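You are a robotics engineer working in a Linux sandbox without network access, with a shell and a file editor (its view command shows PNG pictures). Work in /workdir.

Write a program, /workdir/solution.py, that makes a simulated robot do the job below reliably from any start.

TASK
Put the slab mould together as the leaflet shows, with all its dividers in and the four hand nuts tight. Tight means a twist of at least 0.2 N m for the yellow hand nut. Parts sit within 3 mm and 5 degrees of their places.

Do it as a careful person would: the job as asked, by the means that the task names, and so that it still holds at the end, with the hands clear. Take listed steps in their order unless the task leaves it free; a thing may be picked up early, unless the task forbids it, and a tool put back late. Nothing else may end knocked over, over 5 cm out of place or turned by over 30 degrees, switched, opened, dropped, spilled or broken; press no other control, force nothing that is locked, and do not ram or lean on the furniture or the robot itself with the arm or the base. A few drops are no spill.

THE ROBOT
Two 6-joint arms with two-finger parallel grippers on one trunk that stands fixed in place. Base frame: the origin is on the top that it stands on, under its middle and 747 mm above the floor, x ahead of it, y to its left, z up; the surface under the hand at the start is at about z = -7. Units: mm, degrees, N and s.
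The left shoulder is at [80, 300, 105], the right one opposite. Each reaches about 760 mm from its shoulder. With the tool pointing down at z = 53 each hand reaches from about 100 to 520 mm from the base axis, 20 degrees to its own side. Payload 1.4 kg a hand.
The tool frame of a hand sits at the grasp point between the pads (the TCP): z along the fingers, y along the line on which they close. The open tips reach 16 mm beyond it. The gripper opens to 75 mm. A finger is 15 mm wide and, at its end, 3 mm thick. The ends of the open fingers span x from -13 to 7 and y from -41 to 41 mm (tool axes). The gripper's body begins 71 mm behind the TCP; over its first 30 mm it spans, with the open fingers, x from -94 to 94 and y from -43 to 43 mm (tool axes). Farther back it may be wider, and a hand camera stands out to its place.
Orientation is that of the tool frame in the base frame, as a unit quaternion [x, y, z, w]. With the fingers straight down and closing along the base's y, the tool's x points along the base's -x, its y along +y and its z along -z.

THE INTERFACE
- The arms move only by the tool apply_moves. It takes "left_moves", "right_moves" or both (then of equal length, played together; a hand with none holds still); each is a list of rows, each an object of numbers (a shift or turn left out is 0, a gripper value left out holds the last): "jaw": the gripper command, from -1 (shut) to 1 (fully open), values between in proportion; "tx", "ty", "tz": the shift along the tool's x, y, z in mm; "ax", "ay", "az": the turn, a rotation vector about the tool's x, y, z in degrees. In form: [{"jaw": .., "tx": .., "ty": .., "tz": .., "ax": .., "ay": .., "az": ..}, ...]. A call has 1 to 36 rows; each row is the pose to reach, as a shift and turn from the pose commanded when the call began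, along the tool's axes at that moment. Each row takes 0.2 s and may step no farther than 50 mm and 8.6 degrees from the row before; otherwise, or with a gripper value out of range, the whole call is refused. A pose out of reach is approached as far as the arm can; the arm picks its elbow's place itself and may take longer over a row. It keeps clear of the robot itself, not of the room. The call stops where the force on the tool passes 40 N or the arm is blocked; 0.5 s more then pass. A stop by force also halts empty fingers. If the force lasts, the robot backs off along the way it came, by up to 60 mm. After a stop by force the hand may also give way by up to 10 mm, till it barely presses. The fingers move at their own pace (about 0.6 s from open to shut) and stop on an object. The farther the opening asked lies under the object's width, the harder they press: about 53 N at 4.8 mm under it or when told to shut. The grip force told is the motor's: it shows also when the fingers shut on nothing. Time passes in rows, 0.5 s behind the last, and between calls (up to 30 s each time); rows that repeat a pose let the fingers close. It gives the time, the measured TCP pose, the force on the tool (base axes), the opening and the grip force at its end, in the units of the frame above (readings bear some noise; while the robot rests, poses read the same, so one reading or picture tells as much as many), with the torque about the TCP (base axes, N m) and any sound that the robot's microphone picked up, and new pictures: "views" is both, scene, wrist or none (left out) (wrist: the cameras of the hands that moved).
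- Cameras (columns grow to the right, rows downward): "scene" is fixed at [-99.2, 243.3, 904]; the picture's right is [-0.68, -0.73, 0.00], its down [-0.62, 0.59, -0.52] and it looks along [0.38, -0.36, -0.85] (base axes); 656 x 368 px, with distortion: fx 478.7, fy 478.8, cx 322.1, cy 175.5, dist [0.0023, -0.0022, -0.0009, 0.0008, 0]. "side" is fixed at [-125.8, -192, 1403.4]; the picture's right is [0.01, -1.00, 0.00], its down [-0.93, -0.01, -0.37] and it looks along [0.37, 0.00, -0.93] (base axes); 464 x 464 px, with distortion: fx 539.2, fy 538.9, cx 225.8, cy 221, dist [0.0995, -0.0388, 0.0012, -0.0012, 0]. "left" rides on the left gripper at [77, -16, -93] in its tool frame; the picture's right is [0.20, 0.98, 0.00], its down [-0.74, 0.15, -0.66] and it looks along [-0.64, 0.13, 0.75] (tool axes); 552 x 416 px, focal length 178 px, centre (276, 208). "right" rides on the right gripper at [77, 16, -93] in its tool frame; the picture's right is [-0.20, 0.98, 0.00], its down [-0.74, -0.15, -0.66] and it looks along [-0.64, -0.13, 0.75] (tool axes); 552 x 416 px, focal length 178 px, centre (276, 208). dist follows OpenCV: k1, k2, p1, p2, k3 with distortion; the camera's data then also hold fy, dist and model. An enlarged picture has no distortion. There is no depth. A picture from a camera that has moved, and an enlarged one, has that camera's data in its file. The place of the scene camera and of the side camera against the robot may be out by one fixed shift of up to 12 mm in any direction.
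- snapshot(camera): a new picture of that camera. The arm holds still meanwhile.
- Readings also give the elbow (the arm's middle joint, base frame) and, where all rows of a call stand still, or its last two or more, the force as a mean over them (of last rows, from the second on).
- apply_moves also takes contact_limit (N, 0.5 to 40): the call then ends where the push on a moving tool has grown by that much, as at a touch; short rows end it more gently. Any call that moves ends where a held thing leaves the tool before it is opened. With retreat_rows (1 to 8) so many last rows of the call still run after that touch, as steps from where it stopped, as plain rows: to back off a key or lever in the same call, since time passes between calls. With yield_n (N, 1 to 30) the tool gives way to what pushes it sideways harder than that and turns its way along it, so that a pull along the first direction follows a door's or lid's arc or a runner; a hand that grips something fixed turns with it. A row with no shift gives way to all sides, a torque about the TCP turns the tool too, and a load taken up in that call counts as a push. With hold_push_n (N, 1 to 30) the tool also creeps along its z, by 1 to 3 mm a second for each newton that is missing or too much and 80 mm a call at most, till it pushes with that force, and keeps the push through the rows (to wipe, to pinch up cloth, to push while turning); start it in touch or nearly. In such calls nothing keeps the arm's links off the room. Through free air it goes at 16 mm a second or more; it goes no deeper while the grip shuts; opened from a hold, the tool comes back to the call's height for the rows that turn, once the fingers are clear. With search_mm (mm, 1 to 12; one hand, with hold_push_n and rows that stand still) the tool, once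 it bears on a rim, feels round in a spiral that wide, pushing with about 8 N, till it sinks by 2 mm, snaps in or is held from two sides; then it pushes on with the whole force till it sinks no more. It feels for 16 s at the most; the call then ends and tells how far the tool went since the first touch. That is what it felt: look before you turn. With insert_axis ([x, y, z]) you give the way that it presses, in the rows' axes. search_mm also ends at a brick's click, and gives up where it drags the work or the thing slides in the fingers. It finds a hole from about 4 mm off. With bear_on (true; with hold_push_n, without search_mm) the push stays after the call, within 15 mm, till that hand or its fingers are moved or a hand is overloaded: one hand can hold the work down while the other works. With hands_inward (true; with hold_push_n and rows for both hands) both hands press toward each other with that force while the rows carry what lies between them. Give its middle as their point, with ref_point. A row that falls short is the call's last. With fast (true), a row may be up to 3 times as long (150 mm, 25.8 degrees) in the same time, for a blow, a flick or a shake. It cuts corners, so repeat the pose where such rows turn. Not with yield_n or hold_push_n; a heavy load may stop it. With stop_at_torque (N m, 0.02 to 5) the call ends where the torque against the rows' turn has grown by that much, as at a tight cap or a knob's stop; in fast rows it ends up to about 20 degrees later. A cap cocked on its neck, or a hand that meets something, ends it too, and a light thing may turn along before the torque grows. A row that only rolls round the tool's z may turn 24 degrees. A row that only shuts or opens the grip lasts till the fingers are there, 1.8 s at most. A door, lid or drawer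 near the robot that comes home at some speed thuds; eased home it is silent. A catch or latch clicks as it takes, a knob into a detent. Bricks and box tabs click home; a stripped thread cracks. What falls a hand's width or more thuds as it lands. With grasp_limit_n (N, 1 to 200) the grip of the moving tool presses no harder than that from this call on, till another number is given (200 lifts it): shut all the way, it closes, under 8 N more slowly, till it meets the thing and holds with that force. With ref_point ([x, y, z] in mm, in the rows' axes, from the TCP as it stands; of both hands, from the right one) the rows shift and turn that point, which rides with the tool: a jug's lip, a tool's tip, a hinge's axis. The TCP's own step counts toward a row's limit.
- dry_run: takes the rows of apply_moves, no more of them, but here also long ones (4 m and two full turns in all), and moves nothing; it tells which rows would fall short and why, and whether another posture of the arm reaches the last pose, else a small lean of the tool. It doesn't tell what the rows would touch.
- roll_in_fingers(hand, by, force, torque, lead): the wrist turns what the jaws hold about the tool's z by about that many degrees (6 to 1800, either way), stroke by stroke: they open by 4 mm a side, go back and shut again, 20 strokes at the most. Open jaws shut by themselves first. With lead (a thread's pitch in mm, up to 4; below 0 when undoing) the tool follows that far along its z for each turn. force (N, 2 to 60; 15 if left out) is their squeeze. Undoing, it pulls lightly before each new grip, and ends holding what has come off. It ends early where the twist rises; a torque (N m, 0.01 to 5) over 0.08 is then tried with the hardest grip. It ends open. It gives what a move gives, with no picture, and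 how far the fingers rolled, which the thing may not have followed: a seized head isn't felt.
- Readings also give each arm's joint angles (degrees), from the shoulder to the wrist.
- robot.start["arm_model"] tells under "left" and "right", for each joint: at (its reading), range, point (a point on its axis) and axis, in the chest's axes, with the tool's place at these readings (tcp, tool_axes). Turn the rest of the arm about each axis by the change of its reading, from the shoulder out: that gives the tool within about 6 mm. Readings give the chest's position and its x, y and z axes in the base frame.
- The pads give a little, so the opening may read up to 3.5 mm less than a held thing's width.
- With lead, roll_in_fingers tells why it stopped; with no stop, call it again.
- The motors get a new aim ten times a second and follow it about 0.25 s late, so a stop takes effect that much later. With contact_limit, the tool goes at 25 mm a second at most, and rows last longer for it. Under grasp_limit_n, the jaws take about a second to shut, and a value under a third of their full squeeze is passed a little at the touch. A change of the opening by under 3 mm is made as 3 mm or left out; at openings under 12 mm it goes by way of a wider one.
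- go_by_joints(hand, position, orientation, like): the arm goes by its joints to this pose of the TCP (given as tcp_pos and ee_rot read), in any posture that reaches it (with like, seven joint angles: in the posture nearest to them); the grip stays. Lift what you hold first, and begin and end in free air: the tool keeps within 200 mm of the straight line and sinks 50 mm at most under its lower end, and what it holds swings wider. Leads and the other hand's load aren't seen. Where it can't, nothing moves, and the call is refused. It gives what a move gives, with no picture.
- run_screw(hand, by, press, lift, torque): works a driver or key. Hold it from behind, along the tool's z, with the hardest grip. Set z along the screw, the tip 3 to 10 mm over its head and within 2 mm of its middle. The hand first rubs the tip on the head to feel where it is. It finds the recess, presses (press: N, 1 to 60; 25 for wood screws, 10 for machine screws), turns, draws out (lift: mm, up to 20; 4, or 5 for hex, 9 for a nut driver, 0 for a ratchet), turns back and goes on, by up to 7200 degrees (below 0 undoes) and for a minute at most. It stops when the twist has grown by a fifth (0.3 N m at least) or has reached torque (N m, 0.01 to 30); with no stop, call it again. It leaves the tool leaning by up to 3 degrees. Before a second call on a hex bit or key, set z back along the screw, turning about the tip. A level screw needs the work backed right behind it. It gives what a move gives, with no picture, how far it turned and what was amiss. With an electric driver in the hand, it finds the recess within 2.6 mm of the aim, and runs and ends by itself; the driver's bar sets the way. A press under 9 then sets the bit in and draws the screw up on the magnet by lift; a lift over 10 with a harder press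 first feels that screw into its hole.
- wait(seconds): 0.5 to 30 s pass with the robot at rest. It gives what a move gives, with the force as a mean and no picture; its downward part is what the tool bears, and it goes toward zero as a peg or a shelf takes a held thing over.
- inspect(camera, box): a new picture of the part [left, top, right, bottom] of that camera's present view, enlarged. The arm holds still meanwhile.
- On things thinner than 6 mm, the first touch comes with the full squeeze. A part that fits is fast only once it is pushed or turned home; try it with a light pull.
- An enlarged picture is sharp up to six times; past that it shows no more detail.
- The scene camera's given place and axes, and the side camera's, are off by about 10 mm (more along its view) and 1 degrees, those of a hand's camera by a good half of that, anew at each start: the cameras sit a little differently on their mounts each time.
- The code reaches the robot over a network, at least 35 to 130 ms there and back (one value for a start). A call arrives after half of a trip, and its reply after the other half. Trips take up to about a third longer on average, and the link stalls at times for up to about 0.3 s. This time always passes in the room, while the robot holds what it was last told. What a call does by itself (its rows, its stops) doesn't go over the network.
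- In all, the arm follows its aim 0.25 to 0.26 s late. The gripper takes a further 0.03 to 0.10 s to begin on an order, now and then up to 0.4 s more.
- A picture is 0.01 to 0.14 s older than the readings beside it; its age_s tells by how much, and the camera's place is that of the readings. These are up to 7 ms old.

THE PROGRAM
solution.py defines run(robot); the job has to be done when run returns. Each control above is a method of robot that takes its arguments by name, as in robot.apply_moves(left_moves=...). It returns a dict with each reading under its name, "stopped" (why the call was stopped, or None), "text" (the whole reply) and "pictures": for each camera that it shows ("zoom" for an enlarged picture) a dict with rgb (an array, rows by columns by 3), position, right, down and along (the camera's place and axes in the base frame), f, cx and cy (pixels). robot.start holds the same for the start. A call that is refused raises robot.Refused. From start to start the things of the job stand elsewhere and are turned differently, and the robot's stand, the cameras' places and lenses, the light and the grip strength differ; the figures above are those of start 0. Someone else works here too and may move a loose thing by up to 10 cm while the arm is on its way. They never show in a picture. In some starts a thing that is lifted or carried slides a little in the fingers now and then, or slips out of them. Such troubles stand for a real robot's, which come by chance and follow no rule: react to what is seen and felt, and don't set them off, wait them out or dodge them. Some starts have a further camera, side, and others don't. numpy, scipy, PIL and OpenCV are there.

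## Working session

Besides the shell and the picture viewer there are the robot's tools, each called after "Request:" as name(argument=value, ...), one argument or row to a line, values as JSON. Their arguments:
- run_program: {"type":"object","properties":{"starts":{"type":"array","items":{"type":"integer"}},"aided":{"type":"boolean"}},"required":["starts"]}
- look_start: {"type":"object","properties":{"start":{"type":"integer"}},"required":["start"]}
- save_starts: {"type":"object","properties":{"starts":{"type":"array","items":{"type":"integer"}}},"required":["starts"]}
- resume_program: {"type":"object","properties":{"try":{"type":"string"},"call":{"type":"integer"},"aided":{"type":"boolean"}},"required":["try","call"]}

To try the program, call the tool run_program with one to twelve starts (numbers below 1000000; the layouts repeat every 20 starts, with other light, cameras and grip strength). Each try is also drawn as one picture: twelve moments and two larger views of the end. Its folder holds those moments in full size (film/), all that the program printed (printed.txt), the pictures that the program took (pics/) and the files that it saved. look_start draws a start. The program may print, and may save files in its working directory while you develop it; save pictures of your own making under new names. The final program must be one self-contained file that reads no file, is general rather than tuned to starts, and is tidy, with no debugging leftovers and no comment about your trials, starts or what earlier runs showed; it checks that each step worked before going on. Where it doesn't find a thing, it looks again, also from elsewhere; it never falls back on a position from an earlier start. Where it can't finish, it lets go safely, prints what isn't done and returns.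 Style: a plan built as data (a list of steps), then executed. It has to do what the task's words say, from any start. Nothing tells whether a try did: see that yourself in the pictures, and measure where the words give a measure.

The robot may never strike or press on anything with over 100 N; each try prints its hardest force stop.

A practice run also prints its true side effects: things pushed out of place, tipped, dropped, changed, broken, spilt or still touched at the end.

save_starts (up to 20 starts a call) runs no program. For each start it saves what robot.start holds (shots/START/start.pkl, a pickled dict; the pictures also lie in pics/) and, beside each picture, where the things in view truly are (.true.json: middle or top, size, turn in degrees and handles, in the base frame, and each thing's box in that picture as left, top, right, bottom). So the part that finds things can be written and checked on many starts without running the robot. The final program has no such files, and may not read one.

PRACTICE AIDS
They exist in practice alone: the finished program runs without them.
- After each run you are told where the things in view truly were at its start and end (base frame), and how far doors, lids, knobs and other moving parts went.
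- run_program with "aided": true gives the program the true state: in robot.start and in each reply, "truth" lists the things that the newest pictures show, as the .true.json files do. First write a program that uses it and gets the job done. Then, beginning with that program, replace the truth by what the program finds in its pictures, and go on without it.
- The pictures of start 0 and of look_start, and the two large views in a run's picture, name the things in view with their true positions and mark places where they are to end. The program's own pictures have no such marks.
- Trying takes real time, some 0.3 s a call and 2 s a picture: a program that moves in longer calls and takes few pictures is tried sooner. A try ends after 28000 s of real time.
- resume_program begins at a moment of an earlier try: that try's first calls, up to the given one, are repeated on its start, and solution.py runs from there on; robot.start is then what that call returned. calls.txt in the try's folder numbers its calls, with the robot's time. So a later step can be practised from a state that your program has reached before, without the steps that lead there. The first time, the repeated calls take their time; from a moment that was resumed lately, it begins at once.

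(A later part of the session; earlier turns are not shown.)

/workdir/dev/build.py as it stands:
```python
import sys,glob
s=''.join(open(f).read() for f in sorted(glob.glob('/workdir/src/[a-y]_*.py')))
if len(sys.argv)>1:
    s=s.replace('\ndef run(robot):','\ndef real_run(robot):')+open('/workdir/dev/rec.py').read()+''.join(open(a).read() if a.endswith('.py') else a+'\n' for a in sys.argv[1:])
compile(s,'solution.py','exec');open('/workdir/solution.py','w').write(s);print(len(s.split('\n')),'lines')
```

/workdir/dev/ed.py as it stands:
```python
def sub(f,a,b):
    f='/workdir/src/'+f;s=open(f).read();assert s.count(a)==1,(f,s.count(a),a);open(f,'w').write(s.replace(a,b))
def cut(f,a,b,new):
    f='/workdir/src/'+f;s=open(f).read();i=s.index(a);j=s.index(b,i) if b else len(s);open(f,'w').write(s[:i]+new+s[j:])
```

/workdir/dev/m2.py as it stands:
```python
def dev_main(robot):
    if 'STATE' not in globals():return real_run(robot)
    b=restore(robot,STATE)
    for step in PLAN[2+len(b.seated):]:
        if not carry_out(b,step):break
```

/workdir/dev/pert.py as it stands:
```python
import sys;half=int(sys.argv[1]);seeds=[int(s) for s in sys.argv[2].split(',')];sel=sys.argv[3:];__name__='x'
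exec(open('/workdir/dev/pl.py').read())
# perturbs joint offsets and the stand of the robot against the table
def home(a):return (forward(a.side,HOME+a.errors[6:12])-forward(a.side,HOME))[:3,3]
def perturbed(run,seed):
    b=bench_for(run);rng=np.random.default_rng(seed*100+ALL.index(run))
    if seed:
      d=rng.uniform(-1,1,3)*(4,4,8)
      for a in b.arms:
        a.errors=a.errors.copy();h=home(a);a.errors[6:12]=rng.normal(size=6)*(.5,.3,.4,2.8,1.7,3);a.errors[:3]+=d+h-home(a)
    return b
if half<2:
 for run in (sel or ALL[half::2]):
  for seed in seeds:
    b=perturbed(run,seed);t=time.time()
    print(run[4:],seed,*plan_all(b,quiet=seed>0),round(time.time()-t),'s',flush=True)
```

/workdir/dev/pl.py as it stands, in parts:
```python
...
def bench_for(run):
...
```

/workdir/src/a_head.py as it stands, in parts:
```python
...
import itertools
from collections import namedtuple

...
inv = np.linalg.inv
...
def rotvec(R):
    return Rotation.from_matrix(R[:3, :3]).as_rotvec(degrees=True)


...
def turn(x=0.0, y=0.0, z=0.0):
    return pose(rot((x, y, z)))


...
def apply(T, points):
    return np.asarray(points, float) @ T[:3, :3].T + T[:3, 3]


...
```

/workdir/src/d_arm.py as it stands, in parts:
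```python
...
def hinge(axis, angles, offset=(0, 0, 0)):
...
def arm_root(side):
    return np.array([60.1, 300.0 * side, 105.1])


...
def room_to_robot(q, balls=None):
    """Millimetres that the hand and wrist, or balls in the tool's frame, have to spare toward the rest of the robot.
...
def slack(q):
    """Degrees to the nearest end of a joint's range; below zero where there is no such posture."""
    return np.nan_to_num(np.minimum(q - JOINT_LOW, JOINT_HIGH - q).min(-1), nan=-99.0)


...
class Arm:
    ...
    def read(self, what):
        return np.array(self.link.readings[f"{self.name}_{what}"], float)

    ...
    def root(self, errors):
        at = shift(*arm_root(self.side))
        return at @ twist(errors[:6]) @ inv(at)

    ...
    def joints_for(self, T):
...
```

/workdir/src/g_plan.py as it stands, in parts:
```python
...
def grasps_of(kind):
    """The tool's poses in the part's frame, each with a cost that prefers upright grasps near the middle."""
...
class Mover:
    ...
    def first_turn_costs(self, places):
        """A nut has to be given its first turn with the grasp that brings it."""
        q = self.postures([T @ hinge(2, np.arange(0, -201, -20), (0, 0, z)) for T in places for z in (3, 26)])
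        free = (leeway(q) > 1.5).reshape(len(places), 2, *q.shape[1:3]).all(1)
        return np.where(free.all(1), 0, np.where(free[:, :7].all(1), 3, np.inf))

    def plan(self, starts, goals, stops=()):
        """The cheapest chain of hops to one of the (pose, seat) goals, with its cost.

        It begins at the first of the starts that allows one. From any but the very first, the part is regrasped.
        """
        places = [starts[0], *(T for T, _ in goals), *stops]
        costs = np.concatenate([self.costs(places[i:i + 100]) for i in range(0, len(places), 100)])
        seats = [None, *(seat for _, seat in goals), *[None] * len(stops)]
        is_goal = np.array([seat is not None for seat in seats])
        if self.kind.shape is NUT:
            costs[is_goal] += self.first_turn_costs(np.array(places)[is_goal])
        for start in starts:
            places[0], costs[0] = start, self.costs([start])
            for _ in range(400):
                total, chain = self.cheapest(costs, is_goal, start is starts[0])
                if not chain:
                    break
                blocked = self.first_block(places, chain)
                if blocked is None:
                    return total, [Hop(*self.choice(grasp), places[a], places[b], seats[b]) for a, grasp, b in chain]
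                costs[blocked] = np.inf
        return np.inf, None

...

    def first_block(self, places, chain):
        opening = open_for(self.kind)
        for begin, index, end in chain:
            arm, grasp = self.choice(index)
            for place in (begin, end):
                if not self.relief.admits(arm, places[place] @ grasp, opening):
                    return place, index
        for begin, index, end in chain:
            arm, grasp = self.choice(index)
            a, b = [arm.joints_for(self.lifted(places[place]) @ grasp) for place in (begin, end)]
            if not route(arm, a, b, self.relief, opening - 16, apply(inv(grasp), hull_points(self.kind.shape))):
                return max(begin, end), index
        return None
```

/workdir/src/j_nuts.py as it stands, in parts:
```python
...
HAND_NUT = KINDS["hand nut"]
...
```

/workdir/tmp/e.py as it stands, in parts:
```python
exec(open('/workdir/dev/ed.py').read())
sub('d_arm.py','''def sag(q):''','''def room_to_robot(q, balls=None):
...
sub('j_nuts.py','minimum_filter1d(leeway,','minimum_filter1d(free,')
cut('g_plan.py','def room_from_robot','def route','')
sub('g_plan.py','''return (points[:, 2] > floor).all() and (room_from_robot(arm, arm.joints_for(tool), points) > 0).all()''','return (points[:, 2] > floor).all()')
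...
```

```bash
cd /workdir && cat > tmp/t1.py <<'E'
__name__='x'
exec(open('/workdir/dev/pl.py').read())
np.set_printoptions(linewidth=250)
for run in ('018_start53','021_start73'):
  b=bench_for(run);a=b.arms[1];P=b.plate@HAND_NUT.seats[2];print(apply(inv(a.root(a.errors)),P[:3,3])-arm_root(-1),a.errors[6:12])
  for g,c in list(grasps_of(HAND_NUT._replace(period=360)))[:7]:
    q=a.joints_for(np.array([P@hinge(2,np.arange(0,360,10),(0,0,z))@g for z in (3,26)]))
    print(f'{rotvec(g@turn(y=180))[1]:4.0f}',''.join('  J' if s<1.5 else f'{min(r,99):3.0f}' for s,r in zip(slack(q).min(0),room_to_robot(q).min(0))))
E
python3 tmp/t1.py; cat tmp/p0.txt | tail -n +14 | cut -c1-250
```

```text
[ 93.88  73.88 -34.66] [ 0.16 -0.17  0.54  1.48  0.96  1.31]
  -0  33 30 27 24 21 18 14 10  J  J  J  J  J  J  J  J  J  J  J  9 14 17 20 24 27 30 32 34 36 26 13  2 -2  1 10 23
  -7  29 27 26 24 22 20  J  J  J  J  J  J  J  J  J  J  J  J  J  J  J 19 21 23 25 27 28 30 31 25  9 -3 -8 -4  8 24
  10  34 32 30 27 22 17 11  6 -4  J  J  J  J  J  J  J  J  J -6  4 11 16 21 26 30 32 35 38 41 29 19 11  7  8 13 23
 -15  24 24 23 23 22  J  J  J  J  J  J  J  J  J  J  J  J  J  J  J  J  J 21 21 22 23 23 24 24 18  4-11-17 -9  6 19
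 -22  19 20 21 21  J  J  J  J  J  J  J  J  J  J  J  J  J  J  J  J  J  J  J 20 19 19 18  J  J  J  J  J  J  J  J  J
 -30   J 16  J  J  J  J  J  J  J  J  J  J  J  J  J  J  J  J  J  J  J  J  J  J  J 14  J  J  J  J  J  J  J  J  J  J
  20  31 32 29 28 22 16  9  1  J  J  J  J  J  J  J  J  J  J  J  0  8 15 22 28 30 32 35  J  J  J  J  J  J  J  J  J
[ 94.26  72.48 -37.59] [-0.24 -0.15  0.39  1.64  0.98  1.29]
  -0  31 29 26 23 19 16 13  8  0  J  J  J  J  J  J  J  J  J  J  7 12 15 19 22 25 28 31 33 35 25 11  1 -4 -1  9 22
  -7  27 26 24 22 20 18 16  J  J  J  J  J  J  J  J  J  J  J  J  J 15 17 19 21 23 25 27 28 29 23  7 -5-10 -5  7 23
  10  33 32 29 25 20 15 10  4 -6  J  J  J  J  J  J  J  J  J -7  3  9 14 20 25 29 32 34 37 41 28 17  9  5  6 12 22
 -15  22 22 21 21 20  J  J  J  J  J  J  J  J  J  J  J  J  J  J  J  J  J 19 20 20 21 21 22 22 15  2-13-19-10  3 16
 -22  18 18 19 20  J  J  J  J  J  J  J  J  J  J  J  J  J  J  J  J  J  J  J 18 18 17 16  J  J  J  J  J  J  J  J  J
 -30   J 14 16  J  J  J  J  J  J  J  J  J  J  J  J  J  J  J  J  J  J  J  J  J 14 12  J  J  J  J  J  J  J  J  J  J
  20  30 31 29 27 21 14  7 -0-13  J  J  J  J  J  J  J  J  J  J -1  7 14 21 27 30 32 34 37 41  J  J  J  J  J 15 22
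start8 1 SKEW[0. 0. 8.]r22>(170,130)l15 230 s
```

```bash
cd /workdir && pkill -f pert.py; cat > tmp/e1.py <<'E'
exec(open('/workdir/dev/ed.py').read())
sub('g_plan.py','''        return np.where(free.all(1), 0, np.where(free[:, :7].all(1), 3, np.inf))
''','''        return np.select([free[:, :count].all(1) for count in (11, 7, 4)], (0, 3, 7), np.inf)
''')
sub('g_plan.py','''                return max(begin, end), index
''','''                failures[begin, index] += 1
                return end if failures[begin, index] < 8 else begin, index
''')
sub('g_plan.py','def first_block(self, places, chain):\n','def first_block(self, places, chain, failures):\n        """A place and grasp in the chain for which there is no room, or from which no way leads on."""\n')
sub('g_plan.py','self.first_block(places, chain)','self.first_block(places, chain, failures)')
sub('g_plan.py','''            for _ in range(400):
''','''            failures = Counter()
            for _ in range(400):
''')
sub('a_head.py','from collections import namedtuple','from collections import Counter, namedtuple')
E
python3 tmp/e1.py; export OMP_NUM_THREADS=1; (timeout 560 python3 dev/pert.py 1 0,1,2 011_start8 018_start50 011_start12 011_start14  011_start16 010_start18 > tmp/p0.txt 2>&1 &); timeout 560 python3 dev/pert.py 1 0,1,2,3 018_start53 010_start15 011_start17 2>&1 | cut -c1-250; sleep 120;  cut -c1-250 tmp/p0.txt
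```

```text
start53 0 r7 r0@44>(256,-94)r7 | r7 r0 | l7 l15 | l15 l15 l15 r0@50 | r7 r7 | l7 r7 l0 l37 | 28 s
start53 1 26 s
start53 2 29 s
start53 3 28 s
start15 0 r7 r22 | r7 l37@45 | l7 l15 | l15 l15 l15 l15 | r7 r15 | l7 l7 l22 l-10>(170,10)r7 | 23 s
start15 1 21 s
start15 2 22 s
start15 3 22 s
start17 0 r7 r7@44 | r7 r7>(320,-440)r7 | l15 l15@44 | l15 r15 r0@50 l22 | r7 r15 | l7 l7 l0>(260,70)r7 l7>(260,70)r7 | 30 s
start17 1 30 s
start17 2 23 s
start17 3 24 s
start8 0 r15 r0@44 | r7 r-10@45>(170,100)l7 | l22 l15@44 | l15 l22 r30 l37 | r7 r7 | l0 l15 r7 l0>(200,100)r7 | 97 s
start8 1 SKEW[0. 0. 8.]r22>(170,10)l15 165 s
start8 2 49 s
start50 0 r22 r7>(285,-79)r7 | r7 r7>(170,10)l7 | l15 l15 | l15 l15 l15 l30 | r7 r15 | l7 l15 l30 l22>(140,-80)r0 | 26 s
start50 1 26 s
start50 2 23 s
start12 0 r7 r0@44 | r7 r7 | l15@44 l22@44 | r15 l15 r0@50 l-10@50 | r7 r7 | l7 l15 r22 l0>(200,70)r0 | 20 s
```

```bash
cd /workdir && export OMP_NUM_THREADS=1; python3 dev/build.py dev/m2.py && (timeout 400 python3 dev/pert.py 1 0,1 011_start14  011_start16 010_start18 > tmp/p0.txt 2>&1 &); cd /workdir; for r in 021_start73 021_start63 021_start61; do timeout 180 python3 dev/fake.py runs/$r/state_140.gz 2>&1 | tail -4 | cut -c1-200; done; cut -c1-250 tmp/p0.txt
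```

```text
2295 lines
end take the hands away 721
end take the hands away 826
end take the hands away 768
start14 0 r15 r22@44 | r7 r7>(140,-50)l7 | l7 l7 | l7 l0 l15 l15 | r7 r22@35 | l7 l7 l-10 l30 | 34 s
start14 1 31 s
start16 0 r22 r7>(140,-560)r7 | r7 r7>(140,-80)l7 | l7 l7 | l7 l7 l15 l15 | r7 r15 | l0 l7 l15 l30 | 25 s
start12 2 42 s
start14 0 r15 r22@44 | r7 r7>(140,-50)l7 | l7 l7 | l7 l0 l15 l15 | r7 r22@35 | l7 l7 l-10 l30 | 33 s
```

```bash
cd /workdir && sleep 100; pkill -f pert.py; tr -d '\0' < tmp/p0.txt | cut -c1-200 | grep "start1[68]"; rm -rf src_024; cp -r src src_024
```

```text
start16 0 r22 r7>(140,-560)r7 | r7 r7>(140,-80)l7 | l7 l7 | l7 l7 l15 l15 | r7 r15 | l0 l7 l15 l30 | 25 s
start16 1 26 s
start18 0 l7 l15 | l7@45 l7 | l7 l0 | l15 l15 l15 l15 | l15@70 r30@70 | l7 l0 l15 l30 | 17 s
start18 1 SKEW[ 6.  1. 20.]l43>(140,610)l7 24 s
```

Request:
run_program(
  starts=[80,83,84,88,89,91,93,94,95,96,97,98],
)

```text
start 80: the program ran to its end; ended at 668 s after 500 calls; force stops 0; side effects: sm side0 on the floor; picture: runs/024_start80/film.png
truly, at the start (base frame, mm): long mould wall middle [295.0, -516.0, 25.0], turned -8.0 degrees; short mould wall middle [307.0, -432.0, 25.0], turned -8.0 degrees; long mould wall middle [301.0, -474.0, 25.0], turned -8.0 degrees; short mould wall middle [462.0, -169.0, 17.0], turned -88.0 degrees; long divider middle [352.0, 179.0, 21.0], turned -1.0 degrees; long divider middle [352.0, 147.0, 21.0], turned -1.0 degrees; short divider middle [352.0, 115.0, 21.0], turned -1.0 degrees; short divider middle [351.0, 83.0, 21.0], turned -1.0 degrees; short divider middle [351.0, 51.0, 21.0], turned -1.0 degrees; short divider middle [351.0, 19.0, 21.0], turned -1.0 degrees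; clamp bar middle [344.0, -581.0, -1.0], turned -3.0 degrees; clamp bar middle [309.0, -671.0, -1.0], turned 168.0 degrees; yellow hand nut middle [656.0, 122.0, -1.0], turned 48.0 degrees; yellow hand nut middle [534.0, 135.0, -1.0], turned -132.0 degrees; yellow hand nut middle [102.0, 86.0, -1.0], turned 29.0 degrees; yellow hand nut middle [166.0, 179.0, -1.0], turned -8.0 degrees
truly, at the end (base frame, mm): long mould wall middle [210.0, 624.0, -740.0], turned 170.0 degrees; short mould wall middle [307.0, -432.0, 25.0], turned -8.0 degrees; long mould wall middle [380.0, -182.0, 29.0], turned 88.0 degrees; short mould wall middle [462.0, -169.0, 17.0], turned -88.0 degrees; long divider middle [352.0, 179.0, 21.0], turned -1.0 degrees; long divider middle [352.0, 147.0, 21.0], turned -1.0 degrees; short divider middle [352.0, 115.0, 21.0], turned -1.0 degrees; short divider middle [351.0, 83.0, 21.0], turned -1.0 degrees; short divider middle [351.0, 51.0, 21.0], turned -1.0 degrees; short divider middle [351.0, 19.0, 21.0], turned -1.0 degrees; clamp bar middle [344.0, -581.0, -1.0], turned -3.0 degrees; clamp bar middle [309.0, -671.0, -1.0], turned 168.0 degrees; yellow hand nut middle [656.0, 122.0, -1.0], turned 48.0 degrees; yellow hand nut middle [534.0, 135.0, -1.0], turned -132.0 degrees; yellow hand nut middle [102.0, 86.0, -1.0], turned 29.0 degrees; wall rack middle [304.0, -453.0, 4.0], turned -98.0 degrees
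put in long wall 2: the long wall is not where it was
put in long wall 2: no loose long wall is to be seen
put in long wall 2: no loose long wall is to be seen
put in long wall 2: no loose long wall is to be seen
put in long wall 2: no loose long wall is to be seen
Not done: put in long wall 2; put in short wall 1; put in short wall 2; put in long divider 1; put in long divider 2; put in short divider 1; put in short divider 2; put in short divider 3; put in short divider 4; put in clamp bar 1; put in clamp bar 2; put in hand nut 1; put in hand nut 2; put in hand nut 3; put in hand nut 4; tighten hand nut 1; tighten hand nut 4; tighten hand nut 2; tighten hand nut 3; check that hand nut 3 is still tight; check that hand nut 4 is still tight; check that hand nut 1 is still tight; check that hand nut 2 is still tight; take the hands away.
real s 805 cpu 142 calls 500

start 83: the program ran to its end; ended at 2096 s after 1874 calls; force stops 0; side effects: none; picture: runs/024_start83/film.png
truly, at the start (base frame, mm): long mould wall middle [338.0, -291.0, 26.0], turned 2.0 degrees; short mould wall middle [457.0, -342.0, 18.0], turned 173.0 degrees; long mould wall middle [336.0, -249.0, 26.0], turned 2.0 degrees; short mould wall middle [333.0, -165.0, 26.0], turned 2.0 degrees; long divider middle [311.0, 451.0, 22.0], turned 5.0 degrees; long divider middle [313.0, 420.0, 22.0], turned 5.0 degrees; short divider middle [316.0, 388.0, 22.0], turned 5.0 degrees; short divider middle [319.0, 356.0, 22.0], turned 5.0 degrees; short divider middle [322.0, 324.0, 22.0], turned 5.0 degrees; short divider middle [324.0, 292.0, 22.0], turned 5.0 degrees; clamp bar middle [390.0, -503.0, 0.0], turned 165.0 degrees; clamp bar middle [367.0, -401.0, 0.0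], turned -1.0 degrees; yellow hand nut middle [401.0, 519.0, 1.0], turned -130.0 degrees; yellow hand nut middle [158.0, 514.0, 1.0], turned -147.0 degrees; yellow hand nut middle [611.0, 316.0, 1.0], turned 92.0 degrees; yellow hand nut middle [465.0, 517.0, 1.0], turned 111.0 degrees
truly, at the end (base frame, mm): long mould wall middle [208.0, 45.0, 30.0], turned -90.0 degrees; short mould wall middle [294.0, 161.0, 30.0], turned 180.0 degrees; long mould wall middle [381.0, 45.0, 30.0], turned 90.0 degrees; short mould wall middle [294.0, -70.0, 30.0], turned 0.0 degrees; long divider middle [267.0, 45.0, 34.0], turned -90.0 degrees; long divider middle [321.0, 45.0, 34.0], turned -90.0 degrees; short divider middle [293.0, 23.0, 34.0], turned 0.0 degrees; short divider middle [294.0, -21.0, 34.0], turned 0.0 degrees; short divider middle [294.0, 111.0, 34.0], turned 0.0 degrees; short divider middle [293.0, 67.0, 34.0], turned 0.0 degrees; clamp bar middle [380.0, 45.0, 60.0], turned -90.0 degrees; clamp bar middle [207.0, 45.0, 60.0], turned 90.0 degrees; yellow hand nut middle [208.0, 184.0, 73.0], turned -147.0 degrees; yellow hand nut middle [381.0, 184.0, 73.0], turned -101.0 degrees; yellow hand nut middle [381.0, -94.0, 73.0], turned 114.0 degrees; yellow hand nut middle [208.0, -94.0, 73.0], turned 126.0 degrees
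The slab mould is together and its four hand nuts are tight.
real s 4266 cpu 140 calls 1874

start 84: the program ran to its end; ended at 2023 s after 1895 calls; force stops 0; side effects: none; picture: runs/024_start84/film.png
truly, at the start (base frame, mm): long mould wall middle [317.0, -490.0, 16.0], turned -180.0 degrees; short mould wall middle [232.0, -272.0, 24.0], turned 6.0 degrees; long mould wall middle [343.0, -139.0, 16.0], turned 93.0 degrees; short mould wall middle [228.0, -230.0, 24.0], turned 6.0 degrees; long divider middle [233.0, 340.0, 20.0], turned -1.0 degrees; long divider middle [233.0, 308.0, 20.0], turned -1.0 degrees; short divider middle [232.0, 276.0, 20.0], turned -1.0 degrees; short divider middle [232.0, 244.0, 20.0], turned -1.0 degrees; short divider middle [231.0, 212.0, 20.0], turned -1.0 degrees; short divider middle [231.0, 180.0, 20.0], turned -1.0 degrees; clamp bar middle [284.0, -434.0, -2.0], turned 2.0 degrees; clamp bar middle [258.0, -542.0, -2.0], turned 5.0 degrees; yellow hand nut middle [275.0, 421.0, -2.0], turned 164.0 degrees; yellow hand nut middle [356.0, 199.0, -2.0], turned -81.0 degrees; yellow hand nut middle [333.0, 387.0, -2.0], turned -86.0 degrees; wall rack middle [234.0, -292.0, 3.0], turned -84.0 degrees
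truly, at the end (base frame, mm): long mould wall middle [104.0, -30.0, 28.0], turned -87.0 degrees; short mould wall middle [183.0, 91.0, 28.0], turned -177.0 degrees; long mould wall middle [277.0, -19.0, 28.0], turned 93.0 degrees; short mould wall middle [196.0, -140.0, 28.0], turned 3.0 degrees; long divider middle [217.0, -23.0, 32.0], turned -87.0 degrees; long divider middle [163.0, -26.0, 32.0], turned -87.0 degrees; short divider middle [186.0, 41.0, 32.0], turned 4.0 degrees; short divider middle [189.0, -3.0, 32.0], turned 4.0 degrees; short divider middle [191.0, -47.0, 32.0], turned 3.0 degrees; short divider middle [193.0, -91.0, 32.0], turned 4.0 degrees; clamp bar middle [277.0, -19.0, 58.0], turned 93.0 degrees; clamp bar middle [104.0, -30.0, 58.0], turned 93.0 degrees; yellow hand nut middle [96.0, 109.0, 70.0], turned 56.0 degrees; yellow hand nut middle [269.0, 119.0, 70.0], turned -20.0 degrees; yellow hand nut middle [285.0, -158.0, 70.0], turned -166.0 degrees; yellow hand nut middle [112.0, -168.0, 70.0], turned -146.0 degrees
The slab mould is together and its four hand nuts are tight.
real s 4166 cpu 125 calls 1895

start 88: the program ran to its end; ended at 2026 s after 1773 calls; force stops 0; side effects: none; picture: runs/024_start88/film.png
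truly, at the start (base frame, mm): long mould wall middle [372.0, -448.0, 29.0], turned 3.0 degrees; short mould wall middle [367.0, -364.0, 29.0], turned 3.0 degrees; long mould wall middle [369.0, -406.0, 29.0], turned 3.0 degrees; short mould wall middle [472.0, -247.0, 21.0], turned -77.0 degrees; long divider middle [392.0, 258.0, 24.0], turned -4.0 degrees; long divider middle [390.0, 226.0, 24.0], turned -4.0 degrees; short divider middle [388.0, 194.0, 24.0], turned -4.0 degrees; short divider middle [386.0, 162.0, 24.0], turned -4.0 degrees; short divider middle [384.0, 130.0, 24.0], turned -4.0 degrees; short divider middle [382.0, 98.0, 24.0], turned -4.0 degrees; clamp bar middle [387.0, -514.0, 3.0], turned 3.0 degrees; clamp bar middle [284.0, -608.0, 3.0], turned 3.0 degrees; yellow hand nut middle [130.0, 181.0, 3.0], turned -6.0 degrees; yellow hand nut middle [409.0, 390.0, 3.0], turned 34.0 degrees; yellow hand nut middle [206.0, 300.0, 3.0], turned 105.0 degrees; yellow hand nut middle [211.0, 350.0, 3.0], turned -161.0 degrees
truly, at the end (base frame, mm): long mould wall middle [234.0, -119.0, 33.0], turned -87.0 degrees; short mould wall middle [326.0, -230.0, 33.0], turned 3.0 degrees; long mould wall middle [407.0, -110.0, 33.0], turned 93.0 degrees; short mould wall middle [315.0, 1.0, 33.0], turned -177.0 degrees; long divider middle [293.0, -116.0, 36.0], turned -88.0 degrees; long divider middle [347.0, -113.0, 36.0], turned -88.0 degrees; short divider middle [318.0, -49.0, 36.0], turned 3.0 degrees; short divider middle [320.0, -93.0, 36.0], turned 3.0 degrees; short divider middle [321.0, -136.0, 36.0], turned 3.0 degrees; short divider middle [323.0, -181.0, 36.0], turned 3.0 degrees; clamp bar middle [407.0, -111.0, 62.0], turned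 93.0 degrees; clamp bar middle [234.0, -119.0, 62.0], turned 93.0 degrees; yellow hand nut middle [241.0, -258.0, 75.0], turned 39.0 degrees; yellow hand nut middle [400.0, 29.0, 75.0], turned 12.0 degrees; yellow hand nut middle [414.0, -249.0, 75.0], turned -4.0 degrees; yellow hand nut middle [227.0, 20.0, 75.0], turned -77.0 degrees
The slab mould is together and its four hand nuts are tight.
real s 4192 cpu 302 calls 1773

start 89: the program ran to its end; ended at 798 s after 629 calls; force stops 0; side effects: none; picture: runs/024_start89/film.png
truly, at the start (base frame, mm): long mould wall middle [360.0, -287.0, 23.0], turned 1.0 degrees; short mould wall middle [358.0, -203.0, 23.0], turned 1.0 degrees; long mould wall middle [359.0, -245.0, 23.0], turned 1.0 degrees; short mould wall middle [358.0, -161.0, 23.0], turned 1.0 degrees; long divider middle [386.0, 433.0, 19.0], turned 5.0 degrees; long divider middle [388.0, 401.0, 19.0], turned 5.0 degrees; short divider middle [391.0, 369.0, 19.0], turned 5.0 degrees; short divider middle [394.0, 337.0, 19.0], turned 5.0 degrees; short divider middle [396.0, 305.0, 19.0], turned 5.0 degrees; short divider middle [399.0, 273.0, 19.0], turned 5.0 degrees; clamp bar middle [505.0, -379.0, -3.0], turned -179.0 degrees; clamp bar middle [268.0, -484.0, -3.0], turned -169.0 degrees; yellow hand nut middle [504.0, 513.0, -2.0], turned 121.0 degrees; yellow hand nut middle [312.0, 561.0, -2.0], turned -155.0 degrees; yellow hand nut middle [541.0, 384.0, -2.0], turned -35.0 degrees; yellow hand nut middle [299.0, 503.0, -2.0], turned -57.0 degrees
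truly, at the end (base frame, mm): long mould wall middle [254.0, 53.0, 27.0], turned -89.0 degrees; short mould wall middle [342.0, -61.0, 27.0], turned 1.0 degrees; long mould wall middle [427.0, 56.0, 27.0], turned 91.0 degrees; short mould wall middle [189.0, -9.0, -1.0], turned 103.0 degrees; long divider middle [386.0, 433.0, 19.0], turned 5.0 degrees; long divider middle [388.0, 401.0, 19.0], turned 5.0 degrees; short divider middle [391.0, 369.0, 19.0], turned 5.0 degrees; short divider middle [394.0, 337.0, 19.0], turned 5.0 degrees; short divider middle [396.0, 305.0, 19.0], turned 5.0 degrees; short divider middle [399.0, 273.0, 19.0], turned 5.0 degrees; clamp bar middle [505.0, -379.0, -3.0], turned -179.0 degrees; clamp bar middle [268.0, -484.0, -3.0], turned -169.0 degrees; yellow hand nut middle [504.0, 513.0, -2.0], turned 121.0 degrees; yellow hand nut middle [312.0, 561.0, -2.0], turned -155.0 degrees; yellow hand nut middle [541.0, 384.0, -2.0], turned -35.0 degrees; yellow hand nut middle [299.0, 503.0, -2.0], turned -57.0 degrees
put in short wall 2: the left hand lost what it held
put in short wall 2: no loose short wall is to be seen
put in short wall 2: no loose short wall is to be seen
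put in short wall 2: no loose short wall is to be seen
put in short wall 2: no loose short wall is to be seen
Not done: put in short wall 2; put in long divider 1; put in long divider 2; put in short divider 1; put in short divider 2; put in short divider 3; put in short divider 4; put in clamp bar 1; put in clamp bar 2; put in hand nut 1; put in hand nut 2; put in hand nut 3; put in hand nut 4; tighten hand nut 1; tighten hand nut 4; tighten hand nut 2; tighten hand nut 3; check that hand nut 3 is still tight; check that hand nut 4 is still tight; check that hand nut 1 is still tight; check that hand nut 2 is still tight; take the hands away.
real s 924 cpu 115 calls 629

start 91: the program ran to its end; ended at 1613 s after 1507 calls; force stops 0; side effects: none; picture: runs/024_start91/film.png
truly, at the start (base frame, mm): long mould wall middle [317.0, -258.0, 24.0], turned -4.0 degrees; short mould wall middle [323.0, -175.0, 24.0], turned -4.0 degrees; long mould wall middle [320.0, -217.0, 24.0], turned -4.0 degrees; short mould wall middle [326.0, -133.0, 24.0], turned -4.0 degrees; long divider middle [353.0, 446.0, 19.0], turned 3.0 degrees; long divider middle [355.0, 414.0, 19.0], turned 3.0 degrees; short divider middle [357.0, 382.0, 19.0], turned 3.0 degrees; short divider middle [359.0, 350.0, 19.0], turned 3.0 degrees; short divider middle [360.0, 318.0, 19.0], turned 3.0 degrees; short divider middle [362.0, 286.0, 19.0], turned 3.0 degrees; clamp bar middle [346.0, -322.0, -2.0], turned 1.0 degrees; clamp bar middle [212.0, -434.0, -2.0], turned 174.0 degrees; yellow hand nut middle [408.0, 512.0, -2.0], turned -121.0 degrees; yellow hand nut middle [224.0, 308.0, -2.0], turned 23.0 degrees; yellow hand nut middle [546.0, 569.0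, -2.0], turned 131.0 degrees; yellow hand nut middle [267.0, 527.0, -2.0], turned 170.0 degrees
truly, at the end (base frame, mm): long mould wall middle [224.0, 75.0, 28.0], turned -89.0 degrees; short mould wall middle [313.0, -39.0, 28.0], turned 1.0 degrees; long mould wall middle [397.0, 78.0, 28.0], turned 91.0 degrees; short mould wall middle [309.0, 192.0, 28.0], turned -179.0 degrees; long divider middle [284.0, 76.0, 31.0], turned -89.0 degrees; long divider middle [338.0, 77.0, 31.0], turned -89.0 degrees; short divider middle [311.0, 99.0, 31.0], turned 1.0 degrees; short divider middle [310.0, 143.0, 31.0], turned 1.0 degrees; short divider middle [312.0, 10.0, 31.0], turned 1.0 degrees; short divider middle [311.0, 55.0, 31.0], turned 1.0 degrees; clamp bar middle [398.0, 79.0, 58.0], turned 91.0 degrees; clamp bar middle [225.0, 76.0, 58.0], turned -89.0 degrees; yellow hand nut middle [222.0, 214.0, 76.0], turned 70.0 degrees; yellow hand nut middle [395.0, 217.0, 76.0], turned -162.0 degrees; yellow hand nut middle [548.0, 570.0, -2.0], turned 130.0 degrees; yellow hand nut middle [226.0, -64.0, 76.0], turned -28.0 degrees
put in hand nut 4: the hand nut is not where it was
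put in hand nut 4: no way was found to bring a hand nut to its seat
put in hand nut 4: the hand nut does not go onto its stud
put in hand nut 4: the hand nut is not where it was
put in hand nut 4: the hand nut is not where it was
Not done: put in hand nut 4; tighten hand nut 1; tighten hand nut 4; tighten hand nut 2; tighten hand nut 3; check that hand nut 3 is still tight; check that hand nut 4 is still tight; check that hand nut 1 is still tight; check that hand nut 2 is still tight; take the hands away.
real s 2279 cpu 153 calls 1507

start 93: the program ran to its end; ended at 2028 s after 1688 calls; force stops 0; side effects: none; picture: runs/024_start93/film.png
truly, at the start (base frame, mm): long mould wall middle [316.0, -427.0, 23.0], turned 3.0 degrees; short mould wall middle [311.0, -343.0, 23.0], turned 3.0 degrees; long mould wall middle [314.0, -385.0, 23.0], turned 3.0 degrees; short mould wall middle [309.0, -301.0, 23.0], turned 3.0 degrees; long divider middle [351.0, 279.0, 18.0], turned -3.0 degrees; long divider middle [349.0, 247.0, 18.0], turned -3.0 degrees; short divider middle [347.0, 215.0, 18.0], turned -3.0 degrees; short divider middle [346.0, 183.0, 18.0], turned -3.0 degrees; short divider middle [344.0, 151.0, 18.0], turned -3.0 degrees; short divider middle [343.0, 119.0, 18.0], turned -3.0 degrees; clamp bar middle [334.0, -535.0, -3.0], turned -1.0 degrees; clamp bar middle [351.0, -607.0, -3.0], turned -10.0 degrees; yellow hand nut middle [545.0, 302.0, -3.0], turned -26.0 degrees; yellow hand nut middle [492.0, 317.0, -3.0], turned 6.0 degrees; yellow hand nut middle [574.0, 158.0, -3.0], turned 89.0 degrees; yellow hand nut middle [153.0, 123.0, -3.0], turned 66.0 degrees
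truly, at the end (base frame, mm): long mould wall middle [170.0, -89.0, 27.0], turned -92.0 degrees; short mould wall middle [252.0, -208.0, 27.0], turned -2.0 degrees; long mould wall middle [343.0, -96.0, 27.0], turned 88.0 degrees; short mould wall middle [261.0, 23.0, 27.0], turned 178.0 degrees; long divider middle [230.0, -92.0, 30.0], turned -92.0 degrees; long divider middle [284.0, -94.0, 30.0], turned -92.0 degrees; short divider middle [259.0, -27.0, 30.0], turned -3.0 degrees; short divider middle [256.0, -115.0, 30.0], turned -2.0 degrees; short divider middle [257.0, -71.0, 30.0], turned -2.0 degrees; short divider middle [254.0, -159.0, 30.0], turned 178.0 degrees; clamp bar middle [170.0, -89.0, 57.0], turned 88.0 degrees; clamp bar middle [344.0, -95.0, 57.0], turned 88.0 degrees; yellow hand nut middle [348.0, 43.0, 69.0], turned 112.0 degrees; yellow hand nut middle [175.0, 50.0, 69.0], turned -43.0 degrees; yellow hand nut middle [165.0, -228.0, 69.0], turned -25.0 degrees; yellow hand nut middle [338.0, -235.0, 69.0], turned 92.0 degrees
The slab mould is together and its four hand nuts are tight.
real s 4143 cpu 129 calls 1688

start 94: the program ran to its end; ended at 1898 s after 1647 calls; force stops 0; side effects: none; picture: runs/024_start94/film.png
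truly, at the start (base frame, mm): long mould wall middle [382.0, -276.0, 24.0], turned 15.0 degrees; short mould wall middle [361.0, -194.0, 24.0], turned 15.0 degrees; long mould wall middle [432.0, -219.0, 24.0], turned -165.0 degrees; short mould wall middle [350.0, -154.0, 24.0], turned 15.0 degrees; long divider middle [321.0, 445.0, 20.0], turned 7.0 degrees; long divider middle [325.0, 413.0, 20.0], turned 7.0 degrees; short divider middle [328.0, 381.0, 20.0], turned 7.0 degrees; short divider middle [332.0, 350.0, 20.0], turned 7.0 degrees; short divider middle [336.0, 318.0, 20.0], turned 7.0 degrees; short divider middle [339.0, 286.0, 20.0], turned 7.0 degrees; clamp bar middle [462.0, -438.0, -2.0], turned 179.0 degrees; clamp bar middle [462.0, -353.0, -2.0], turned -3.0 degrees; yellow hand nut middle [328.0, 531.0, -2.0], turned 177.0 degrees; yellow hand nut middle [164.0, 345.0, -2.0], turned -91.0 degrees; yellow hand nut middle [125.0, 492.0, -2.0], turned 13.0 degrees; yellow hand nut middle [502.0, 368.0, -2.0], turned -167.0 degrees
truly, at the end (base frame, mm): long mould wall middle [391.0, 76.0, 28.0], turned 95.0 degrees; short mould wall middle [316.0, -47.0, 28.0], turned 5.0 degrees; long mould wall middle [219.0, 59.0, 28.0], turned -85.0 degrees; short mould wall middle [294.0, 182.0, 28.0], turned -175.0 degrees; long divider middle [278.0, 65.0, 32.0], turned -84.0 degrees; long divider middle [331.0, 70.0, 32.0], turned -84.0 degrees; short divider middle [298.0, 133.0, 32.0], turned 6.0 degrees; short divider middle [307.0, 45.0, 32.0], turned 5.0 degrees; short divider middle [302.0, 89.0, 32.0], turned 6.0 degrees; short divider middle [311.0, 1.0, 32.0], turned 6.0 degrees; clamp bar middle [391.0, 75.0, 58.0], turned -85.0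 degrees; clamp bar middle [219.0, 60.0, 58.0], turned 95.0 degrees; yellow hand nut middle [231.0, -79.0, 70.0], turned 135.0 degrees; yellow hand nut middle [206.0, 198.0, 70.0], turned -106.0 degrees; yellow hand nut middle [378.0, 214.0, 70.0], turned -46.0 degrees; yellow hand nut middle [403.0, -63.0, 70.0], turned 179.0 degrees
The slab mould is together and its four hand nuts are tight.
real s 3777 cpu 118 calls 1647

start 95: the program ran to its end; ended at 2124 s after 1779 calls; force stops 0; side effects: none; picture: runs/024_start95/film.png
truly, at the start (base frame, mm): long mould wall middle [397.0, -588.0, 22.0], turned 162.0 degrees; short mould wall middle [356.0, -273.0, 30.0], turned 6.0 degrees; long mould wall middle [360.0, -314.0, 30.0], turned 6.0 degrees; short mould wall middle [482.0, -53.0, 22.0], turned 82.0 degrees; long divider middle [345.0, 361.0, 25.0], turned 33.0 degrees; long divider middle [363.0, 334.0, 25.0], turned 33.0 degrees; short divider middle [381.0, 308.0, 25.0], turned 33.0 degrees; short divider middle [398.0, 281.0, 25.0], turned 33.0 degrees; short divider middle [416.0, 254.0, 25.0], turned 33.0 degrees; short divider middle [433.0, 228.0, 25.0], turned 33.0 degrees; clamp bar middle [430.0, -415.0, 4.0], turned -2.0 degrees; clamp bar middle [377.0, -476.0, 4.0], turned 1.0 degrees; yellow hand nut middle [317.0, 454.0, 4.0], turned 4.0 degrees; yellow hand nut middle [463.0, 503.0, 4.0], turned 129.0 degrees; yellow hand nut middle [153.0, 225.0, 4.0], turned 175.0 degrees; yellow hand nut middle [258.0, 476.0, 4.0], turned -174.0 degrees
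truly, at the end (base frame, mm): long mould wall middle [254.0, -15.0, 34.0], turned -89.0 degrees; short mould wall middle [342.0, -129.0, 34.0], turned 1.0 degrees; long mould wall middle [427.0, -12.0, 34.0], turned 91.0 degrees; short mould wall middle [338.0, 102.0, 34.0], turned -179.0 degrees; long divider middle [313.0, -14.0, 37.0], turned -89.0 degrees; long divider middle [367.0, -13.0, 37.0], turned -89.0 degrees; short divider middle [339.0, 52.0, 37.0], turned 1.0 degrees; short divider middle [340.0, 8.0, 37.0], turned 1.0 degrees; short divider middle [340.0, -36.0, 37.0], turned 1.0 degrees; short divider middle [341.0, -80.0, 37.0], turned 1.0 degrees; clamp bar middle [427.0, -11.0, 63.0], turned 91.0 degrees; clamp bar middle [255.0, -15.0, 63.0], turned 91.0 degrees; yellow hand nut middle [425.0, 127.0, 76.0], turned 10.0 degrees; yellow hand nut middle [256.0, -154.0, 76.0], turned -14.0 degrees; yellow hand nut middle [429.0, -151.0, 76.0], turned 39.0 degrees; yellow hand nut middle [252.0, 124.0, 76.0], turned 99.0 degrees
The slab mould is together and its four hand nuts are tight.
real s 4212 cpu 134 calls 1779

start 96: the program ran to its end; ended at 2044 s after 1780 calls; force stops 0; side effects: none; picture: runs/024_start96/film.png
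truly, at the start (base frame, mm): long mould wall middle [366.0, -440.0, 31.0], turned -8.0 degrees; short mould wall middle [378.0, -356.0, 31.0], turned -8.0 degrees; long mould wall middle [372.0, -398.0, 31.0], turned -8.0 degrees; short mould wall middle [384.0, -315.0, 31.0], turned -8.0 degrees; long divider middle [403.0, 291.0, 27.0], turned -1.0 degrees; long divider middle [403.0, 259.0, 27.0], turned -1.0 degrees; short divider middle [403.0, 227.0, 27.0], turned -1.0 degrees; short divider middle [402.0, 195.0, 27.0], turned -1.0 degrees; short divider middle [402.0, 163.0, 27.0], turned -1.0 degrees; short divider middle [402.0, 131.0, 27.0], turned -1.0 degrees; clamp bar middle [381.0, -609.0, 5.0], turned -15.0 degrees; clamp bar middle [460.0, -496.0, 5.0], turned -180.0 degrees; yellow hand nut middle [611.0, 181.0, 6.0], turned 56.0 degrees; yellow hand nut middle [581.0, 369.0, 6.0], turned -13.0 degrees; yellow hand nut middle [233.0, 328.0, 6.0], turned -28.0 degrees; yellow hand nut middle [260.0, 236.0, 6.0], turned 93.0 degrees
truly, at the end (base frame, mm): long mould wall middle [243.0, -79.0, 35.0], turned -89.0 degrees; short mould wall middle [331.0, -193.0, 35.0], turned 1.0 degrees; long mould wall middle [417.0, -76.0, 35.0], turned 91.0 degrees; short mould wall middle [328.0, 38.0, 35.0], turned -179.0 degrees; long divider middle [303.0, -78.0, 39.0], turned -89.0 degrees; long divider middle [357.0, -77.0, 39.0], turned -89.0 degrees; short divider middle [329.0, -12.0, 39.0], turned 1.0 degrees; short divider middle [329.0, -56.0, 39.0], turned 1.0 degrees; short divider middle [330.0, -100.0, 39.0], turned 1.0 degrees; short divider middle [331.0, -143.0, 39.0], turned 1.0 degrees; clamp bar middle [417.0, -76.0, 65.0], turned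 91.0 degrees; clamp bar middle [243.0, -80.0, 65.0], turned -89.0 degrees; yellow hand nut middle [245.0, -218.0, 77.0], turned -23.0 degrees; yellow hand nut middle [415.0, 62.0, 77.0], turned -52.0 degrees; yellow hand nut middle [242.0, 60.0, 77.0], turned -93.0 degrees; yellow hand nut middle [418.0, -216.0, 77.0], turned 38.0 degrees
The slab mould is together and its four hand nuts are tight.
real s 3926 cpu 130 calls 1780

start 97: the program ran to its end; ended at 2149 s after 1718 calls; force stops 0; side effects: none; picture: runs/024_start97/film.png
truly, at the start (base frame, mm): long mould wall middle [457.0, -432.0, 32.0], turned 7.0 degrees; short mould wall middle [447.0, -349.0, 32.0], turned 7.0 degrees; long mould wall middle [452.0, -391.0, 32.0], turned 7.0 degrees; short mould wall middle [442.0, -307.0, 32.0], turned 7.0 degrees; long divider middle [344.0, 255.0, 28.0], turned -4.0 degrees; long divider middle [342.0, 223.0, 28.0], turned -4.0 degrees; short divider middle [340.0, 191.0, 28.0], turned -4.0 degrees; short divider middle [338.0, 159.0, 28.0], turned -4.0 degrees; short divider middle [336.0, 127.0, 28.0], turned -4.0 degrees; short divider middle [334.0, 95.0, 28.0], turned -4.0 degrees; clamp bar middle [401.0, -513.0, 6.0], turned 11.0 degrees; clamp bar middle [417.0, -662.0, 6.0], turned 179.0 degrees; yellow hand nut middle [361.0, 467.0, 6.0], turned 90.0 degrees; yellow hand nut middle [538.0, 221.0, 6.0], turned 82.0 degrees; yellow hand nut middle [342.0, 379.0, 6.0], turned -23.0 degrees; yellow hand nut middle [149.0, 204.0, 6.0], turned -157.0 degrees
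truly, at the end (base frame, mm): long mould wall middle [416.0, -107.0, 36.0], turned 97.0 degrees; short mould wall middle [316.0, -3.0, 36.0], turned -173.0 degrees; long mould wall middle [244.0, -129.0, 36.0], turned -83.0 degrees; short mould wall middle [343.0, -233.0, 36.0], turned 7.0 degrees; long divider middle [303.0, -121.0, 40.0], turned -83.0 degrees; long divider middle [357.0, -115.0, 40.0], turned -83.0 degrees; short divider middle [323.0, -53.0, 40.0], turned 7.0 degrees; short divider middle [328.0, -96.0, 40.0], turned 7.0 degrees; short divider middle [338.0, -183.0, 40.0], turned -173.0 degrees; short divider middle [333.0, -140.0, 40.0], turned 7.0 degrees; clamp bar middle [244.0, -128.0, 66.0], turned 97.0 degrees; clamp bar middle [416.0, -108.0, 66.0], turned -83.0 degrees; yellow hand nut middle [227.0, 10.0, 78.0], turned 16.0 degrees; yellow hand nut middle [433.0, -245.0, 78.0], turned -92.0 degrees; yellow hand nut middle [399.0, 31.0, 78.0], turned -136.0 degrees; yellow hand nut middle [261.0, -266.0, 78.0], turned -152.0 degrees
The slab mould is together and its four hand nuts are tight.
real s 4112 cpu 132 calls 1718

start 98: the program ran to its end; ended at 2145 s after 1876 calls; force stops 0; side effects: none; picture: runs/024_start98/film.png
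truly, at the start (base frame, mm): long mould wall middle [359.0, -90.0, 27.0], turned -2.0 degrees; short mould wall middle [425.0, 63.0, 19.0], turned 176.0 degrees; long mould wall middle [361.0, -48.0, 27.0], turned -2.0 degrees; short mould wall middle [364.0, 36.0, 27.0], turned -2.0 degrees; long divider middle [390.0, 669.0, 23.0], turned -14.0 degrees; long divider middle [382.0, 638.0, 23.0], turned -14.0 degrees; short divider middle [374.0, 607.0, 23.0], turned -14.0 degrees; short divider middle [367.0, 576.0, 23.0], turned -14.0 degrees; short divider middle [359.0, 545.0, 23.0], turned -14.0 degrees; short divider middle [351.0, 514.0, 23.0], turned -14.0 degrees; clamp bar middle [367.0, -145.0, 1.0], turned -2.0 degrees; clamp bar middle [419.0, -287.0, 1.0], turned -163.0 degrees; yellow hand nut middle [115.0, 582.0, 1.0], turned -60.0 degrees; yellow hand nut middle [488.0, 434.0, 1.0], turned 11.0 degrees; yellow hand nut middle [432.0, 770.0, 1.0], turned -159.0 degrees; yellow hand nut middle [519.0, 496.0, 1.0], turned -17.0 degrees
truly, at the end (base frame, mm): long mould wall middle [241.0, 259.0, 31.0], turned -92.0 degrees; short mould wall middle [333.0, 371.0, 31.0], turned 177.0 degrees; long mould wall middle [414.0, 252.0, 31.0], turned 87.0 degrees; short mould wall middle [324.0, 140.0, 31.0], turned -3.0 degrees; long divider middle [355.0, 254.0, 35.0], turned -92.0 degrees; long divider middle [301.0, 257.0, 35.0], turned -92.0 degrees; short divider middle [327.0, 234.0, 35.0], turned -2.0 degrees; short divider middle [325.0, 189.0, 35.0], turned -3.0 degrees; short divider middle [328.0, 277.0, 35.0], turned -3.0 degrees; short divider middle [330.0, 322.0, 35.0], turned -3.0 degrees; clamp bar middle [414.0, 251.0, 61.0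], turned -93.0 degrees; clamp bar middle [241.0, 260.0, 61.0], turned -92.0 degrees; yellow hand nut middle [247.0, 398.0, 73.0], turned -11.0 degrees; yellow hand nut middle [420.0, 391.0, 73.0], turned 171.0 degrees; yellow hand nut middle [408.0, 113.0, 73.0], turned -55.0 degrees; yellow hand nut middle [235.0, 121.0, 73.0], turned -87.0 degrees
put in clamp bar 2: the clamp bar does not go into its seat
The slab mould is together and its four hand nuts are tight.
real s 4163 cpu 149 calls 1876
```

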